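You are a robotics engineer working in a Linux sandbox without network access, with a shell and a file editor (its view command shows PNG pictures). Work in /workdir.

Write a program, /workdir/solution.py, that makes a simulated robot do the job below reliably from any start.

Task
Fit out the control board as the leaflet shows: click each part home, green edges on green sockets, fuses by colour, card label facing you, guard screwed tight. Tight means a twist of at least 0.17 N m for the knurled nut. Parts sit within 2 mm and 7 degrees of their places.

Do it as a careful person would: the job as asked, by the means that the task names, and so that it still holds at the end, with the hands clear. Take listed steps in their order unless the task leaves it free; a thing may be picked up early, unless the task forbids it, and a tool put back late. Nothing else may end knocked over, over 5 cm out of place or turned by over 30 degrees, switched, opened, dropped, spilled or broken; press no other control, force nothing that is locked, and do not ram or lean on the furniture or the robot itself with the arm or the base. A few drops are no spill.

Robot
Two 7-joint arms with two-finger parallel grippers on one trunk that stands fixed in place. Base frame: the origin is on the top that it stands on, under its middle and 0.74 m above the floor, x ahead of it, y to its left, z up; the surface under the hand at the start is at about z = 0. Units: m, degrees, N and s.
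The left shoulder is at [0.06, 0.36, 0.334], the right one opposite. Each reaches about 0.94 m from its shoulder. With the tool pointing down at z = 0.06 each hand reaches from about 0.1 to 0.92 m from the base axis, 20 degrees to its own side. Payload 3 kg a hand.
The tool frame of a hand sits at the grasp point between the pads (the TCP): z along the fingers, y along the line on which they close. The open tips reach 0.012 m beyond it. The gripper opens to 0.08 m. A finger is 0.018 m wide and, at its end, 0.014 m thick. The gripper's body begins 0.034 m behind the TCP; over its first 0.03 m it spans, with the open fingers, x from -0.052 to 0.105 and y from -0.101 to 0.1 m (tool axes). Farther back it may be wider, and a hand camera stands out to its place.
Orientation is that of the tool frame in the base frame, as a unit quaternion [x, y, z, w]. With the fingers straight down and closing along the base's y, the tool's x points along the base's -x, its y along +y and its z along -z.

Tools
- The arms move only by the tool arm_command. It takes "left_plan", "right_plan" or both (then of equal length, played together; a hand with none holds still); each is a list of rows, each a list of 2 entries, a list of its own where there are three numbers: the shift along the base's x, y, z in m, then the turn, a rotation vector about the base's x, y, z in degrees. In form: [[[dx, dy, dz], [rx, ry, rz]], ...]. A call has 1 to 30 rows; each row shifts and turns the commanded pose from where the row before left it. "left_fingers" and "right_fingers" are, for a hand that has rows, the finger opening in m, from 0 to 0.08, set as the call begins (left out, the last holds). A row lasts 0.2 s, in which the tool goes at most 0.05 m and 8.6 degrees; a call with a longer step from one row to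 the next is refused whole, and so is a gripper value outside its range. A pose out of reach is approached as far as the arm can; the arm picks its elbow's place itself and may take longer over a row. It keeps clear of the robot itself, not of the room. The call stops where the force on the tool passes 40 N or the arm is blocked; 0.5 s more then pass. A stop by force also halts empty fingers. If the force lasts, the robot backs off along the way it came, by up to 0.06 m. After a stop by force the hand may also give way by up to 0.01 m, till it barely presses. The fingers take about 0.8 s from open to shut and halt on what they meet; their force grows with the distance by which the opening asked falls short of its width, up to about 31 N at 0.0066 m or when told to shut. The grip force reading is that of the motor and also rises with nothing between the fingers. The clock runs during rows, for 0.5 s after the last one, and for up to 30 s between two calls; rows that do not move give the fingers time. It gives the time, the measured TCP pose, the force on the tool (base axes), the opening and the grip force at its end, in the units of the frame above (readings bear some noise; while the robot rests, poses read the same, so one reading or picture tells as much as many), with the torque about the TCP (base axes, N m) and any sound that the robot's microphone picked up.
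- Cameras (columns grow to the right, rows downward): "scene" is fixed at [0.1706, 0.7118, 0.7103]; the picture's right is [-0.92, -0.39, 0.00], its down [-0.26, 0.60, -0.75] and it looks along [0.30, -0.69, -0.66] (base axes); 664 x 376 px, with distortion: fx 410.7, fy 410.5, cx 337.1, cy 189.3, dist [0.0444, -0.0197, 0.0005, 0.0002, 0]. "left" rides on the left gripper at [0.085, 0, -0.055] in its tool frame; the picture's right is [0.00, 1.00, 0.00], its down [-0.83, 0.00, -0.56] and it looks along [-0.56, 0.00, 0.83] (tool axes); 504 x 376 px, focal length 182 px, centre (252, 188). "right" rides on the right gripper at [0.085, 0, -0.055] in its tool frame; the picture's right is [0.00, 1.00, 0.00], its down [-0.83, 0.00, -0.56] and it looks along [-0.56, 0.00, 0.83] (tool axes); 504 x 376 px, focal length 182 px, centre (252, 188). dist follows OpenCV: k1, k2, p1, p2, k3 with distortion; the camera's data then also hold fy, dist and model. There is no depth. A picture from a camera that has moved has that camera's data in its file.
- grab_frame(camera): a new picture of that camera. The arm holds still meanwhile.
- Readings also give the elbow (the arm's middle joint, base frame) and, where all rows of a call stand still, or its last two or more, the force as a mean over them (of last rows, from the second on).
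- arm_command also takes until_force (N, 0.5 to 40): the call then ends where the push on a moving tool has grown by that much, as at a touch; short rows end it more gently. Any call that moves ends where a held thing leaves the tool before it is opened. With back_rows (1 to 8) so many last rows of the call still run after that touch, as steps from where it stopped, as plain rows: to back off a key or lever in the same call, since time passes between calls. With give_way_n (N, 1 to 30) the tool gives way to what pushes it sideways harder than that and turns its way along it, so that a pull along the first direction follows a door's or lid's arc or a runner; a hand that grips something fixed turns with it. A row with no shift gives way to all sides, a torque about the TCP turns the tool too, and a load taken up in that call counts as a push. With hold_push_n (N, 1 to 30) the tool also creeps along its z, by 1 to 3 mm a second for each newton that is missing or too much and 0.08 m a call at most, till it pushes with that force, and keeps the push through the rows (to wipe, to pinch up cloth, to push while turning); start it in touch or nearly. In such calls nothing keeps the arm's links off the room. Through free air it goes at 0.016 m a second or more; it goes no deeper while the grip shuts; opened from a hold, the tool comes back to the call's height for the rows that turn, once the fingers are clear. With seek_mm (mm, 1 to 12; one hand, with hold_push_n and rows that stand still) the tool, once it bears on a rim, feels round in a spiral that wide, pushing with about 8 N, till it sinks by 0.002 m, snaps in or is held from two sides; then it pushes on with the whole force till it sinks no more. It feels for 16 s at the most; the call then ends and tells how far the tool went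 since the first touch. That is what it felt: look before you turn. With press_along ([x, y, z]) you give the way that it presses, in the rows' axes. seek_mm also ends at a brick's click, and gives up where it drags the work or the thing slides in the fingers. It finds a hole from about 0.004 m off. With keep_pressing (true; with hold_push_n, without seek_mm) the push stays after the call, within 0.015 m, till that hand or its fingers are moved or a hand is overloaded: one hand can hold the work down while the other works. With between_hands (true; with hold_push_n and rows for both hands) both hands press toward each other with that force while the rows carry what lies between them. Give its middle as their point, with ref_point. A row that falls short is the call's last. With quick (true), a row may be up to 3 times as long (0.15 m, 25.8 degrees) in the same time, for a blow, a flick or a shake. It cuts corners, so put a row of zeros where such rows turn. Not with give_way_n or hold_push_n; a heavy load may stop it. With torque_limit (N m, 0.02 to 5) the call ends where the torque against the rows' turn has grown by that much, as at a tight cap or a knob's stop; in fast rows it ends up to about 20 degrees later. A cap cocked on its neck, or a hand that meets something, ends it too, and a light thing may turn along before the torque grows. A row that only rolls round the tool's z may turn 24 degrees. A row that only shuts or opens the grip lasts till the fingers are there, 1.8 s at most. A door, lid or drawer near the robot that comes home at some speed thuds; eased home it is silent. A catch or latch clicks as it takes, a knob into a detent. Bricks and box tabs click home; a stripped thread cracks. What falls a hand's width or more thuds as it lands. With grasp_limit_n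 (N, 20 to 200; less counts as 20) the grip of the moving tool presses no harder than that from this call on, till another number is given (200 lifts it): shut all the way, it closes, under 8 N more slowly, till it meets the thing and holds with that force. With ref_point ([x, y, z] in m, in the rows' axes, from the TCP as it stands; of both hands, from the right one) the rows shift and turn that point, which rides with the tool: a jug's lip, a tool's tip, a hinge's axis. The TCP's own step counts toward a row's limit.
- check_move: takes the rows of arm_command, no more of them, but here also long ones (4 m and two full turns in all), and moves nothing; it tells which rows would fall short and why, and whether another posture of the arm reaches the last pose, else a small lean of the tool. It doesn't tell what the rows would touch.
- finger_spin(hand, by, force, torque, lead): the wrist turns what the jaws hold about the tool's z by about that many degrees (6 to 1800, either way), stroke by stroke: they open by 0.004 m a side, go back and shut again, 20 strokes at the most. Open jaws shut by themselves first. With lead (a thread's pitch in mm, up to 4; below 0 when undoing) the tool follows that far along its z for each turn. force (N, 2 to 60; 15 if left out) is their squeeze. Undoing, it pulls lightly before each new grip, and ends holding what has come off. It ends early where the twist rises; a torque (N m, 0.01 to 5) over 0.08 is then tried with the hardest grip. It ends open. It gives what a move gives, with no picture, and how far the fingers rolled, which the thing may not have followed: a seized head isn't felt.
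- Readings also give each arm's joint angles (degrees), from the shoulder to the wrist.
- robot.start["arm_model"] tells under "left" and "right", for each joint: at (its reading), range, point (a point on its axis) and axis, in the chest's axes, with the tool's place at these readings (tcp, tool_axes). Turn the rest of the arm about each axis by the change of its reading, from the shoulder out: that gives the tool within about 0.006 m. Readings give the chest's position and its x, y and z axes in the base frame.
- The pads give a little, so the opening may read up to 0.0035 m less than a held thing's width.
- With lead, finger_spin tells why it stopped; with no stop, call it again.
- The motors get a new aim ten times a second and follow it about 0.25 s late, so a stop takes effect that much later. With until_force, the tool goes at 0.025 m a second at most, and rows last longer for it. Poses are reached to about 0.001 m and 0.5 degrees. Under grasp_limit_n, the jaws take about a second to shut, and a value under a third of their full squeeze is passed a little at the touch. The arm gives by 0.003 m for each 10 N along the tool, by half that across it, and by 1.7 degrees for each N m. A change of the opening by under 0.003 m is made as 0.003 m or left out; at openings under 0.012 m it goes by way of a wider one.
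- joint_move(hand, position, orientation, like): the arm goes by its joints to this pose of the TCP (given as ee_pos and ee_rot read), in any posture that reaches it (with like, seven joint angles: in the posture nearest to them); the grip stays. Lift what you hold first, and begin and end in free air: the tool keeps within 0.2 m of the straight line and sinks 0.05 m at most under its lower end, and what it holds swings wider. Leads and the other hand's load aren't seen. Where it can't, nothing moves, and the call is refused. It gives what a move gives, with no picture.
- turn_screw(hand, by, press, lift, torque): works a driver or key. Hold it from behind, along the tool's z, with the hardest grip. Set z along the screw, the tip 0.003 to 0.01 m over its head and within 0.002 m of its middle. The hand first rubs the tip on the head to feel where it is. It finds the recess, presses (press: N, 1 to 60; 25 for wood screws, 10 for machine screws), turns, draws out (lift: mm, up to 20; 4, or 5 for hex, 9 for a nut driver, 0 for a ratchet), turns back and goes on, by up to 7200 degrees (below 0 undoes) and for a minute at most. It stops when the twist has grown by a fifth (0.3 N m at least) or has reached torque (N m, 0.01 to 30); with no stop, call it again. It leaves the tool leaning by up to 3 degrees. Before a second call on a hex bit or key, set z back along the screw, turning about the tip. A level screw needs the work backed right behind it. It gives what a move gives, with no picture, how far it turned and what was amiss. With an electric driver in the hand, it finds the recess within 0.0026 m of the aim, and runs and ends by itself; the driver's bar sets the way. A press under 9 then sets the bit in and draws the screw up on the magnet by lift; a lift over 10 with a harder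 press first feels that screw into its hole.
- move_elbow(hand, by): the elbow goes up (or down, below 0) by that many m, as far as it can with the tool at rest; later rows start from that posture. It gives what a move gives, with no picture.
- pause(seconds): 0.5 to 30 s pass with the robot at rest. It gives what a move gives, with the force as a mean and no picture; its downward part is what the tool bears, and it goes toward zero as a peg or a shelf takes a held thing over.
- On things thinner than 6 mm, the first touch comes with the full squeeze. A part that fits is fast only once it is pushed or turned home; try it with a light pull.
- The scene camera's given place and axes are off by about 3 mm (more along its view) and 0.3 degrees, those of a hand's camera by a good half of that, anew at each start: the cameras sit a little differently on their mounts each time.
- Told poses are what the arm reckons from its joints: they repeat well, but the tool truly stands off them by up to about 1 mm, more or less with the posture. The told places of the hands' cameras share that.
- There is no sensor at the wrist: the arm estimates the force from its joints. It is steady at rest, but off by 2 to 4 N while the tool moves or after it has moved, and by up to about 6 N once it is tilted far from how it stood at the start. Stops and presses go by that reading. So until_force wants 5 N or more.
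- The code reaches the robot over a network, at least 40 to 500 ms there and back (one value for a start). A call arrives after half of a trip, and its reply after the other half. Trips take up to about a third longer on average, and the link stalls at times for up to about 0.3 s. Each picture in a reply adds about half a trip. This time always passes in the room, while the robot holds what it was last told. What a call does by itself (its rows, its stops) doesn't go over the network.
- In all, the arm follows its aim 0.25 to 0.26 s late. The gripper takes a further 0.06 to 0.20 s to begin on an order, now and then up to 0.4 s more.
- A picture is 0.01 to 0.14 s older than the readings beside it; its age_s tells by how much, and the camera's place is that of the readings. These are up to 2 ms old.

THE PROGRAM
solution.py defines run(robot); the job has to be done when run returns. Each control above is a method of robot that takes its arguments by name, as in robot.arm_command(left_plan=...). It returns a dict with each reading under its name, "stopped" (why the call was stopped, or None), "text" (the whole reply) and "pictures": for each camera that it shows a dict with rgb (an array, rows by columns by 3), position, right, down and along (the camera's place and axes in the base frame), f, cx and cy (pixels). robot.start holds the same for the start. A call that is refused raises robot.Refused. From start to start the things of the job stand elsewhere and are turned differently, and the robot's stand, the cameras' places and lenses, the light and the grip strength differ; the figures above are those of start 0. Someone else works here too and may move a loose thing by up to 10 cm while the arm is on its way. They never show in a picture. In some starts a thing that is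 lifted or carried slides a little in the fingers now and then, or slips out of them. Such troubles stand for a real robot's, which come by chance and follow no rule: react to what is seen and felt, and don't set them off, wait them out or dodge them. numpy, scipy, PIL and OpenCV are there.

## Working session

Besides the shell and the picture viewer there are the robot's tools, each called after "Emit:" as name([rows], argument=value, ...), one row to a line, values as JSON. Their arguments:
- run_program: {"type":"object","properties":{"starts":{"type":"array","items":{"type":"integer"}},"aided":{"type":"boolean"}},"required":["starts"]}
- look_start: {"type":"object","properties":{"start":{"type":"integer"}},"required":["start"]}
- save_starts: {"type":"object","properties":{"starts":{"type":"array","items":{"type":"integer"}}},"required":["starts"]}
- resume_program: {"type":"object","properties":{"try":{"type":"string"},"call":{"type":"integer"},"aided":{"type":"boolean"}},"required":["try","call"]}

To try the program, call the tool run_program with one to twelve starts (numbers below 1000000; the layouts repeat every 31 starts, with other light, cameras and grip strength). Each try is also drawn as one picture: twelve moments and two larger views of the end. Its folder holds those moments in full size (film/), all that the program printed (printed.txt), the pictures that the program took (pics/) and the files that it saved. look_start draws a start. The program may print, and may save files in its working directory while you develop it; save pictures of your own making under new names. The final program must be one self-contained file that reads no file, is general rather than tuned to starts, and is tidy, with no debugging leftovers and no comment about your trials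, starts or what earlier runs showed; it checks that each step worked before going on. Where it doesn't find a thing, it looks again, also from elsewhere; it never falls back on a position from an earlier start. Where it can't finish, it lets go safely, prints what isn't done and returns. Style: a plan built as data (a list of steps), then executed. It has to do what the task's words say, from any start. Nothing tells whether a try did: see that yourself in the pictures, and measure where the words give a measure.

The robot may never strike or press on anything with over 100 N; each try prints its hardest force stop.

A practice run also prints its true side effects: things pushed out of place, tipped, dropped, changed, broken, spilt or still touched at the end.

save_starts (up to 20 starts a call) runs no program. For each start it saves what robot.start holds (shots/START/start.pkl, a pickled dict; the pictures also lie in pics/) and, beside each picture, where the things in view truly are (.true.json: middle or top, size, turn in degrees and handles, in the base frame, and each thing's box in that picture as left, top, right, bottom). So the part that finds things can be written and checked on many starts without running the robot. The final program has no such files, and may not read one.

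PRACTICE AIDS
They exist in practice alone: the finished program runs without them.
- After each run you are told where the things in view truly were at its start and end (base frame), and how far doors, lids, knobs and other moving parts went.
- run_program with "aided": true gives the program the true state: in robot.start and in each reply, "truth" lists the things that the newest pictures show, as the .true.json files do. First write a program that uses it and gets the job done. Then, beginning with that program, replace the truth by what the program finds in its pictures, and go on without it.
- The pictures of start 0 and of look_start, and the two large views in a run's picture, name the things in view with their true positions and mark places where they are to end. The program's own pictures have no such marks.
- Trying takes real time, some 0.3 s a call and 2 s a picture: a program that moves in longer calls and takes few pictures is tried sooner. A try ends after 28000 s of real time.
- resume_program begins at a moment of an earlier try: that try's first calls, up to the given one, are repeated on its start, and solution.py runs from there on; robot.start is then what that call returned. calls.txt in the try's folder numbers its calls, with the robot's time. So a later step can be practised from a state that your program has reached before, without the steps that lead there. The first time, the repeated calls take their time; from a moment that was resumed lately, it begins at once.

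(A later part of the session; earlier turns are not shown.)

```bash
cd /workdir && cat src/f_table.py
```

```text
# ---------------------------------------------------------------- what is on the table

TABLE_TOP = [block(400, 0, 2000, 4000, -100, 0)]
UNSEEN = [block(400, -1120, 1600, 1000, 0, 280), block(400, 1200, 1600, 1000, 0, 280)]
BEFORE_LOOKING = [block(750, 0, 400, 1400, 0, 265), block(1180, 0, 1000, 4000, 0, 1000), block(400, 0, 2000, 4000, 0, 120)]


def clutter_blocks(views, plan, unexplained, tile=20):
    """Blocks round the other things on the table, as high as the pictures allow them to be."""
    points = plan.point_at(pixel_grid(plan), 0)
    opinions = [np.int8((grown(coloured(view) | (view.seen[..., 0] < -0.55), 1) * 2 - 1) * view.clear) for view in views]
    heights = np.zeros(unexplained.shape)
    for z in np.arange(0.01, 0.16, 0.015):
        votes = np.array([sampled(opinion, view.project(points + z * Z)) for view, opinion in zip(views, opinions)])
        heights[unexplained & (votes.min(0) > -0.5) & ((votes > 0.5).sum(0) > 1)] = z
    blocks = []
    for row, column in itertools.product(*[range(0, size, tile) for size in heights.shape]):
        part = np.s_[row:row + tile, column:column + tile]
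        solid = points[part][heights[part] > 0] / MM
        if len(solid) > 8:
            middle, span = (solid.min(0) + solid.max(0)) / 2, np.ptp(solid, axis=0) + 4
            blocks.append(block(*middle[:2], *span[:2], 0, heights[part].max() / MM + 12))
    return blocks


class Table:
    """What is known of the things on the table."""

    def __init__(self):
        self.leaflet = self.board = self.rack = None
        self.loose, self.seated, self.clutter = [], [], BEFORE_LOOKING
        self.first_views = []
        self.foreign = {}           # for each kind, the clutter that was there while no part of the kind was missing

    def things(self, *without):
        known = (self.leaflet, self.board, self.rack, *self.seated, *self.loose)
        return [thing for thing in known if thing and thing not in without]

    def blocks(self, *without):
        near = [b for thing in self.things(*without) for b in thing.blocks]
        return MAST_BLOCKS + BASE_BLOCKS + UNSEEN + self.clutter + near

    def loose_ones(self, kind):
        return [thing for thing in self.loose if thing.kind is kind]

    def context(self, without=None):
        return joined(*[thing.mesh for thing in self.things(without)])

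    def prepare(self, view, without=None, ignored=LEAFLET_BODY):
        """Gives the view its contrast against the bare table and against the known things on it."""
        view.seen, view.clear = contrast(view, STAND_MESH + ignored.placed(self.leaflet.pose))
        discount(view, self.context(without))
        return view

    def plan(self, views):
        return plan_view([self.prepare(view, ignored=LEAFLET_BODY + LEAFLET_HEM) for view in views])

    def gap(self, spot, *things):
        """How far the spot is from the things, seen from above."""
        return gaps_to([[*spot[:2], 1.5 * MM]], [b for thing in things if thing for b in thing.blocks])[0]

    def is_at_place(self, thing, step):
        """Whether the thing stands in or on the step's place, the right way round."""
        off = (self.board.pose @ step.seat).inverse() @ thing.pose
        square = thing.kind is NUT or any(norm(turn_between(Rz(yaw), off.R)) < 8 for yaw in thing.kind.yaws)
        return square and norm(off.p[:2]) < 4.5 * MM and abs(off.p[2]) < step.rim + 3 * MM

    def is_racked(self, thing):
        return thing.kind is CARD and self.rack and norm(self.rack.pose @ CARD_IN_RACK.p - thing.pose.p) < 0.003

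    def floor(self, points):
        """The height of the board, the rack's floor or the table under the points."""
        plates = [holder.blocks[0] for holder in (self.board, self.rack) if holder]
        return np.max([2 * b.half[2] * (abs(b.pose.inverse() @ points) < b.half - 2 * MM)[..., :2].all(-1) for b in plates], 0)

    def sunk(self, corners):
        """How far a thing with these corners is sunk into what it lies on. From beside, it may reach under the board."""
        floors = np.minimum(self.floor(corners), self.floor(corners.mean(0)) + RACK_FLOOR * MM)
        return (floors - corners[:, 2]).max(initial=0)

    def is_borne(self, thing):
        return gaps_to(thing.pose @ thing.kind.edges, self.blocks() + TABLE_TOP).min() < 5 * MM

    def resting(self, thing):
        return replace(thing, pose=thing.pose.raised(self.sunk(thing.pose @ thing.kind.corners)))

    def steadied(self, views, thing, without=None):
        """The thing; or if it is close enough to the board or the rack for that, the thing as it may lean there."""
        if thing and self.gap(thing.middle, self.board, self.rack) < 0.014:
            return lying_or_leaning(views, thing, self.context(without))
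        return thing

    def survey(self, views, wanted):
        """Finds the board, the leaflet, the rack and the wanted parts, and takes all else for clutter."""
        self.rack, self.loose = None, []
        self.leaflet = Thing(LEAFLET, find_leaflet(views, self.context(self.leaflet)))
        plan = self.plan(views)
        odd = coloured(plan) & plan.clear
        self.board = self.board or believed(find_large(views, plan, BOARD, 8))
        if not self.board:
            return
        aside = covered(plan, self.board.mesh, 2)
        plan.clear &= ~aside
        if GUARD in wanted and (guard := believed(find_large(views, plan, GUARD, 6))):
            self.loose.append(self.steadied(best_views(views, guard.middle, 3), guard))
            aside |= covered(plan, guard.mesh, 2)
        aside |= grown(cv2.morphologyEx((odd & ~aside).astype(np.uint8), cv2.MORPH_OPEN, np.ones((26, 3), np.uint8)), 10)
        plan.clear &= ~aside
        self.rack = believed(find_large(views, plan, RACK, 6))
        plan = self.plan(views)
        plan.clear &= ~aside
        self.find_small(views, plan, wanted)
        known = covered(plan, self.context(), 8)
        wall = placed([block(640, 0, 1000, 4000, 0, 1000)], Pose(self.leaflet.pose.p))
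        clutter = clutter_blocks(views, plan, grown(odd & ~known, 4) & ~known)
        self.foreign.update({kind: clutter for kind in wanted if not self.missing(kind, wanted)})
        self.clutter = clutter + wall
        if not self.first_views:
            self.first_views = [self.prepare(view) for view in views]
            for view in views:
                del view.image, view.odd

    def find_small(self, views, plan, wanted):
        """Finds the wanted parts by their colours or else by any contrast, and the next one also where it may have fallen."""
        if self.rack:
            self.rack, card = card_in_rack(views, self.rack)
            self.keep([card], wanted)
        found = list(self.search_studs(views)) if wanted[0] is NUT else []
        found += self.search_table(views, plan, coloured(plan), SMALL_KINDS, wanted)
        self.keep(found, wanted, 0.5)
        striking = np.linalg.norm(plan.seen, axis=2) > 0.3
        pale = list(self.search_table(views, plan, striking, SMALL_KINDS + [CARD], wanted))
        self.keep(pale, wanted, 0.7)
        if self.missing(wanted[0], wanted):
            found += self.search_strays(views, wanted[0])
        self.keep(found + [thing for thing in pale if thing.kind is CARD], wanted)

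    def missing(self, kind, wanted):
        return wanted.count(kind) - len(self.loose_ones(kind))

    def keep(self, things, wanted, share=0.35):
        """Takes the surest of the things for the wanted parts, if they explain that share of the edges round them."""
        for thing in sorted((thing for thing in things if thing.share > share), key=lambda thing: -thing.share):
            foreign = thing.share < 0.6 and gaps_to([thing.middle], self.foreign.get(thing.kind, []))[0] == 0
            known = any(norm(thing.middle - other.middle) < 0.01 for other in self.loose + self.seated)
            if self.missing(thing.kind, wanted) and not (foreign or known):
                self.loose.append(self.resting(thing))

    def recognise(self, views, kinds, spot):
        near = best_views(views, spot, 4)
        return self.steadied(near, recognised(near, kinds, spot, self.floor(spot), self.context()))

    def search_table(self, views, plan, mask, kinds, wanted):
        """What might be a missing part of those kinds, in the plan's patches that no known part accounts for."""
        kinds = [kind for kind in kinds if self.missing(kind, wanted)]
        spots = [spot for spot in small_spots(plan, mask & plan.clear) if kinds and self.gap(spot, *self.loose) > 2 * MM]
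        return filter(None, [self.recognise(views, kinds, spot) for spot in spots])

    def search_studs(self, views):
        """What might be a nut that has been left on a stud."""
        for y in (-POST_Y, POST_Y):
            guess = Thing(NUT, self.board.pose @ at(0, y, STUD_TOP - 2))
            near = best_views(views, guess.middle, 4)
            found = refined(near, guess, (1, 1, 3, 1), context=self.context())
            if colours_agree(near, found):
                yield found

    def search_strays(self, views, kind):
        """What might be a part of the kind that has fallen, however and on whatever it has come to rest."""
        pairs = [(self.prepare(view), first) for view in views for first in self.first_views if norm(view.p - first.p) < 0.01]
        for spot in stray_spots(pairs, kind, joined(*[thing.mesh for thing in self.loose + self.seated]), 3):
            near = best_views(views, spot, 5)
            fits = [found_tumbled(near, kind, spot, self.context(), self.sunk), self.recognise(views, [kind], spot)]
            fits = [fit for fit in fits if fit and self.is_borne(fit) and (fit.share > 0.5 or colours_agree(near, fit))]
            yield from fits
            if any(fit.share > 0.6 for fit in fits):
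                break

    def seen_again(self, view, thing):
        """The loose thing as a closer picture shows it, at or near the place where it was; None if it is gone."""
        views, context = [self.prepare(view, thing)], self.context(thing)
        if self.is_racked(thing):
            return self.seen_by_rack(views, thing)
        fits = [right_way_round(views, refined(views, thing, context=context), 8)]
        if fits[0].share < (0.55 if thing.level < 0.01 else 0.3) or thing.kind is NUT:
            fits.append(recognised(views, [thing.kind], thing.middle, thing.level, context, 0.025))
        seen = max(filter(None, fits), key=lambda fit: fit.merit * (1.05 if fit is fits[0] else 1))
        return self.resting(seen) if believed(seen) or (seen.share > 0.12 and colours_agree(views, seen)) else None

    def seen_by_rack(self, views, card):
        """The card in its slot. Edge on it looks much like an empty slot, so the rack round it tells where it is."""
        in_slot = self.rack.pose.inverse() @ card.pose
        rack = believed(refined(views, self.rack, scales=(2.5, 1.6, 1.0, 0.6, 0.6), fine=2, context=card.mesh))
        self.rack = rack or self.rack
        return rack and replace(card, pose=rack.pose @ in_slot)

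    def free_spots(self, origin, count):
        """Places on the bare table with room for a part and the fingers round it, the handiest first."""
        spots = np.array(list(itertools.product(np.arange(0.16, 0.50, 0.02), np.arange(-0.42, 0.43, 0.02), [0.0])))
        spots = spots[gaps_to(spots, self.blocks(), 0.05) > 0.042]
        kept = []
        for spot in sorted(spots, key=lambda spot: norm(spot - (0.34, 0, 0)) + 0.3 * norm(spot - origin)):
            if len(kept) < count and all(norm(spot - other) > 0.07 for other in kept):
                kept.append(spot)
        return kept


def believed(thing):
    """The thing, if its model explains enough of the edges round it. The board and the rack bear much else."""
    return thing if thing and thing.share > (0.15 if thing.kind in (BOARD, RACK) else 0.35) else None
```

```bash
cd /workdir && cat src/g_arms.py
```

```text
# ---------------------------------------------------------------- the arms' reach

SIDES = {'left': 1, 'right': -1}
OTHER = {'left': 'right', 'right': 'left'}
SENSES = {'left': np.array([-1, 1, -1, 1, -1, 1, -1.0]), 'right': np.ones(7)}
LIMITS = np.array([[-164, 164], [-99, 99], [-164, 164], [6, 171], [-164, 164], [-33, 179], [-209, 119.0]])
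UPPER_ARM, FOREARM, WRIST = np.array([[0.0825, 0, 0.316], [-0.0825, 0, 0.384], [-0.088, 0, 0.207]])


def shoulder(hand):
    return np.array([0.06, 0.36 * SIDES[hand], 0.334])


def rest_pose(hand):
    return Pose((0.24, 0.71 * SIDES[hand], 0.33), Rz(60 * SIDES[hand]) @ DOWN)


def postures(hand, pose):
    """The joint angles with which the arm reaches the pose, for every degree of the last joint."""
    q7 = np.arange(*LIMITS[6]) * SENSES[hand][6]
    R6 = pose.R @ Rz(-q7)
    reach = pose.p - R6 @ WRIST - shoulder(hand)
    a, b = norm(UPPER_ARM), norm(FOREARM)
    bend = ((reach ** 2).sum(1) - a * a - b * b) / (2 * a * b)
    q4 = np.degrees(np.arccos(bend.clip(-1, 1)) + np.arcsin(UPPER_ARM[0] / a) - np.arcsin(FOREARM[0] / b))
    in4, in6 = FOREARM + Ry(-q4) @ UPPER_ARM, np.einsum('nji,nj->ni', R6, reach)
    sine = -in6[:, 1] / in4[:, 0]
    real = (abs(bend) < 1) & (abs(sine) < 1)
    q4, q7, R6, in4, in6, roll = q4[real], q7[real], R6[real], in4[real], in6[real], np.degrees(np.arcsin(sine[real]))
    found = []
    for q5 in (roll, np.copysign(180, roll) - roll):
        q6 = np.degrees(np.arctan2(in4[:, 0] * np.cos(np.radians(q5)), in4[:, 2]) - np.arctan2(in6[:, 0], in6[:, 2]))
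        q6 = (q6 + 107) % 360 - 107
        R3 = R6 @ Ry(-q6) @ Rz(-q5) @ Ry(-q4)
        for s in (1, -1):
            q1, q3 = np.degrees(np.arctan2(s * R3[:, [1, 2], [2, 1]], s * R3[:, [0, 2], [2, 0]] * [1, -1])).T
            found.append(np.stack([q1, s * np.degrees(np.arccos(R3[:, 2, 2].clip(-1, 1))), q3, q4, q5, q6, q7], 1))
    found = np.vstack(found) * SENSES[hand]
    return found[((found > LIMITS[:, 0]) & (found < LIMITS[:, 1])).all(1)]


def strain(q):
    """How far postures are from an easy one, with the elbow up and every joint well inside its range."""
    spare = np.minimum(q - LIMITS[:, 0], LIMITS[:, 1] - q)
    cramped = np.maximum([15, 15, 15, 9, 30, 55, 25] - spare, 0) ** 2 @ [1, 1, 1, 5, 0.3, 0.15, 0.6]
    return cramped + q ** 2 @ [0.002, 0.002, 0.01, 0, 0.006, 0, 0]


def easiest(found, near=None):
    """The easiest of the postures, or the one that the arm slips into from near."""
    return found[np.argmin(strain(found) + (0 if near is None else 0.3 * ((found - near) ** 2).sum(1)))]


def easy_chain(hand, poses):
    """The postures in which the arm goes through a few poses that lie close together; None if it can't."""
    options = []
    for pose in poses:
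        options.append(postures(hand, pose))
        if not len(options[-1]):
            return None
    hardest = max(map(easiest, options), key=strain)
    chain = np.array([easiest(found, hardest) for found in options])
    return chain if np.ptp(chain[:, 3:], axis=0).max() < 45 else None


def links(hand, q):
    """The elbow, the wrist, the flange and the tool's pose in a posture."""
    q = q * SENSES[hand]
    R3 = Rz(q[0]) @ Ry(q[1]) @ Rz(q[2])
    R6 = R3 @ Ry(q[3]) @ Rz(q[4]) @ Ry(q[5])
    elbow = shoulder(hand) + R3 @ UPPER_ARM
    wrist = elbow + R3 @ Ry(q[3]) @ FOREARM
    return elbow, wrist, wrist + R6[:, 0] * WRIST[0], Pose(wrist + R6 @ WRIST, R6 @ Rz(q[6]))


def tool_at(hand, q):
    return links(hand, q)[3]


def arm_balls(hand, q):
    """Balls round the wrist and the forearm."""
    elbow, wrist, flange, _ = links(hand, q)
    return np.c_[np.vstack([flange, np.linspace(wrist, elbow, 6)]), np.full(7, 0.068)]


def arm_gaps(hand, chain, blocks):
    """How far the wrist and the forearm stay from the blocks, and from the other arm's shoulder, in each posture."""
    other = block(*shoulder(OTHER[hand])[:2] / MM, 0, 0, 290, 660, 168)
    return clearances(np.array([arm_balls(hand, q) for q in chain]), blocks + [other])


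@functools.lru_cache(maxsize=None)
def hand_balls(millimetres):
    """The hand at that opening, with a margin that is slight round the fingers."""
    return balls_in(hand_blocks(millimetres * MM)) * [1, 1, 1, 1.2]


def line(start, goal, step=0.04, turn_step=8.0):
    """The poses after start on the straight way to goal, no more than a row apart."""
    shift, turn = goal.p - start.p, turn_between(start.R, goal.R)
    count = int(np.ceil(max(norm(shift) / step, norm(turn) / turn_step, 1e-6)))
    return [Pose(start.p + s * shift, turn_by(s * turn) @ start.R) for s in np.arange(1, count + 1) / count]


def joint_line(first, last, step):
    """The postures after first on the joints' straight way to last, no more than a step apart."""
    count = int(abs(last - first).max() // step) + 1
    return first + np.arange(1, count + 1)[:, None] / count * (last - first)


def stretches(hand, first, last):
    """The postures after first on the joints' straight way to last, so close that the tool's way bulges but little."""
    middle = (first + last) / 2
    a, m, b = (tool_at(hand, q).p for q in (first, middle, last))
    if abs(last - first).max() < 75 and norm(m - (a + b) / 2) < 0.1 and m[2] > min(a[2], b[2]) - 0.02:
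        return [last]
    return stretches(hand, first, middle) + stretches(hand, middle, last)


def stations(hand, first, last, count=80):
    """Postures to go by: both ends lifted and drawn clear in several ways, and others scattered between those."""
    lifted = []
    for q in (first, last):
        tool = tool_at(hand, q)
        x, y, _ = tool.p - shoulder(hand)
        lifted.append([np.degrees(np.arctan2(y, x)) * SENSES[hand][0], -20, 0, 140, 0, 60, q[6]])
        shifts = [Z * rise for rise in (0.04, 0.09, 0.16, 0.26)] + [(X + Z / 2) * ahead for ahead in (0.05, 0.12, 0.2)]
        for pose in [tool.backed(0.07), *map(tool.shifted, shifts)]:
            if len(found := postures(hand, pose)):
                lifted.append(easiest(found, q))
    chance = np.random.default_rng(0)
    a, b = chance.choice(lifted, (2, count))
    scattered = a + chance.random(a.shape) * (b - a) + chance.normal(0, 10, a.shape)
    return np.vstack([lifted, scattered.clip(LIMITS[:, 0] + 8, LIMITS[:, 1] - 8)])


def shortest(hand, nodes, clear):
    """The postures on the shortest clear way from the first node to the second; none if there is no way."""
    points = np.array([tool_at(hand, q).p for q in nodes])
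    lengths = abs(nodes[:, None] - nodes).max(2) + 300 * np.linalg.norm(points[:, None] - points, axis=2) + 30
    lengths[:, 2:] += 0.1 * strain(nodes[2:])
    queue, reached = [(0, 0, [0])], set()
    while queue:
        _, cost, way = heapq.heappop(queue)
        here = way[-1]
        if here in reached or (here and not all(clear(joint_line(*nodes[way[-2:]], step)).all() for step in (15, 2.5))):
            continue
        if here == 1:
            return list(nodes[way[1:]])
        reached.add(here)
        for node, length in enumerate(lengths[here]):
            heapq.heappush(queue, (cost + length + lengths[node, 1] * (node != 1), cost + length, way + [node]))
    return []


def route(hand, first, last, balls, blocks):
    """The postures by which the hand, its load and the forearm get clear from first to last."""
    ends = [tool_at(hand, q) for q in (first, last)]
    room, arm_room = clearances(carried(balls, ends), blocks, 0.05), arm_gaps(hand, [first, last], blocks).min()

    def clear(chain):
        poses = [tool_at(hand, q) for q in chain]
        off = np.array([[norm(pose.p - end.p) + 0.04 * norm(pose.R - end.R) for end in ends] for pose in poses])
        needed = np.minimum((room + 0.15 * off).min(1) - 0.003, margin)
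        return (clearances(carried(balls, poses), blocks, 0.05) > needed) & (
            arm_gaps(hand, chain, blocks) > min(arm_room, margin / 2, 0.011) - 0.005)

    between = stations(hand, first, last)
    for margin in (0.044, 0.022, 0.011, 0.006):
        if way := shortest(hand, np.vstack([first, last, between[clear(between)]]), clear):
            return way
    return []


# ---------------------------------------------------------------- driving the arms

class Setback(Exception):
    """A step did not go as planned."""


class Lost(Setback):
    """A part is not where it was taken to be."""


class Unreachable(Setback):
    """An arm finds no way to a pose."""


def rows_through(start, poses):
    return [[(b.p - a.p).tolist(), turn_between(a.R, b.R).tolist()] for a, b in zip([start] + poses, poses)]


STILL = [[0.0, 0.0, 0.0], [0.0, 0.0, 0.0]]


class Arm:
    """One arm with its hand camera. load is what it holds, with its pose in the tool frame."""

    def __init__(self, robot, readings, hand):
        self.robot, self.readings, self.hand = robot, readings, hand
        self.load = self.grasp = self.restful = None
        self.clicked = False
        self.mount, self.white = np.zeros(3), np.full(3, 128.0)

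    def read(self, name):
        return np.array(self.readings[f'{self.hand}_{name}'], float)

    @property
    def pose(self):
        return Pose(self.read('ee_pos'), Rotation.from_quat(self.read('ee_rot')).as_matrix())

    @property
    def opening(self):
        return float(self.read('opening'))

    @property
    def joints(self):
        return self.read('joint angles')

    @property
    def held(self):
        """The load as it now stands in the base frame."""
        return Thing(self.load.kind, self.pose @ self.load.pose)

    @property
    def force(self):
        return self.read('contact_force')

    def is_at(self, pose, within=0.004):
        return norm(self.pose.p - pose.p) < within and norm(turn_between(self.pose.R, pose.R)) < 2.5

    def balls(self):
        balls = hand_balls(round(self.opening / MM))
        return np.vstack([balls, balls_in(self.load.blocks)]) if self.load else balls

    def blocks(self):
        """The hand, its load and the forearm as an obstacle."""
        hand = hand_blocks(self.opening) + (self.load.blocks if self.load else [])
        return placed(hand, self.pose) + [Block(Pose(ball[:3]), np.array([0, 0, 0.05]), 0.055)
                                          for ball in arm_balls(self.hand, self.joints)]

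    def note(self, reply):
        """Takes in a move's reply and tells why it was stopped, if it was. Raises Lost if the load is gone."""
        self.readings.update(reply)
        self.clicked |= bool(re.search(r'^heard.*(snap|click)', reply['text'], re.MULTILINE))
        if self.load and ('left the tool' in (reply['stopped'] or '') or self.opening < 0.5 * MM):
            name, self.load = self.load.kind.name, None
            raise Lost(f'the {name} slipped out of the {self.hand} hand')
        return reply['stopped']

    def play(self, rows, fingers=None, **options):
        if fingers is not None:
            options[self.hand + '_fingers'] = float(np.clip(fingers, 0, 0.08))
        for first in range(0, len(rows), 30):
            if stopped := self.note(self.robot.arm_command(**{self.hand + '_plan': rows[first:first + 30]}, **options)):
                return stopped
        return None

    def swing(self, posture):
        """Goes to the posture in stretches short enough to keep to the joints' straight way. Tells if it got there."""
        for q in stretches(self.hand, self.joints, posture):
            tool = tool_at(self.hand, q)
            try:
                stopped = self.note(self.robot.joint_move(
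                    hand=self.hand, position=tool.p.tolist(), like=q.tolist(),
                    orientation=Rotation.from_matrix(tool.R).as_quat().tolist()))
            except self.robot.Refused:
                poses = [tool_at(self.hand, step) for step in joint_line(self.joints, q, 10)]
                path = [pose for a, b in zip([self.pose] + poses, poses) for pose in line(a, b)]
                stopped = not self.can_follow(poses) or self.follow(path)
            if stopped or not self.is_at(tool, 0.01):
                return False
        return True

    def can_follow(self, poses):
        try:
            reply = self.robot.check_move(**{self.hand + '_plan': rows_through(self.pose, list(poses))})
        except self.robot.Refused:
            return False
        return not reply.get(f'{self.hand} hand would fall short')

    def follow(self, path, fingers=None, **options):
        return self.play(rows_through(self.pose, path), fingers, **options)

    def move_to(self, goal, step=0.02, **options):
        return self.follow(line(self.pose, goal, step), **options)

    def shift(self, vector, step=0.01, **options):
        """Shifts the commanded pose, which under load lies beyond the measured one."""
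        return self.move_to(self.pose.shifted(vector), step, **options)

    def feel_to(self, goal):
        """Moves slowly toward the goal and tells whether it met something."""
        return bool(self.move_to(goal, 0.002, until_force=6))

    def ease_to(self, goal):
        """Like feel_to, with a second try if it ends well short: the arm's own friction can feel like a touch."""
        met = self.feel_to(goal)
        return met if self.is_at(goal, 0.0025 if met else 0.0015) else self.feel_to(goal)

    def bear_down(self, force, **options):
        self.play([STILL] * 3, hold_push_n=force, press_along=[0, 0, -1], **options)

    def roll(self, degrees, sink=0.0, **options):
        """Turns the hand counterclockwise about the vertical through its TCP."""
        count = int(abs(degrees) // 23) + 1
        return self.play([[[0, 0, -sink / count], [0, 0, degrees / count]]] * count, **options)

    def rolled_from(self, tool):
        """How far the hand has turned clockwise from that pose."""
        return (heading(tool.R) - heading(self.pose.R) + 30) % 360 - 30

    def set_fingers(self, opening):
        self.play([STILL], opening)

    def open_to(self, opening):
        if abs(self.opening - opening) > 2 * MM:
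            self.set_fingers(opening)

    def pinch(self, grasp):
        """Shuts the jaws and tells whether they hold something as wide as the grasp has it; if not, they open again."""
        self.set_fingers(0)
        if max(grasp.width - grasp.slack - 3.5 * MM, 0.5 * MM) < self.opening < grasp.width + 3 * MM:
            return True
        self.set_fingers(grasp.opening)
        return False

    def hold(self, kind, grasp, restful):
        """Notes what the hand now holds and how, and an attitude in which that can be put down."""
        self.load, self.grasp, self.restful = Thing(kind, grasp.pose.inverse()), grasp, restful

    def inspect_load(self, view, context=NOTHING):
        """Finds out from the hand's own picture how the load now sits between the pads."""
        seen = refined_in_hand(view, Thing(self.load.kind, self.grasp.pose.inverse()), context)
        if seen.share > 0.1:
            self.load = seen

    def seen_from(self, view, load):
        """The load in the base frame, as a picture of the other hand's camera shows it."""
        guess, pads = Thing(load.kind, self.pose @ load.pose), pads_mesh(self.opening).placed(self.pose)
        return refined([view], guess, (2, 2, 2, 0.5), (2.0, 1.2, 0.8, 0.6), context=pads)

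    def release(self, by):
        self.load = None
        self.set_fingers(max(self.grasp.width + by, 0.014))

    def picture(self):
        return self.robot.grab_frame(camera=self.hand)['pictures'][self.hand]

    def look(self):
        return hand_view(self.picture(), self.opening, self.mount, self.white)
```

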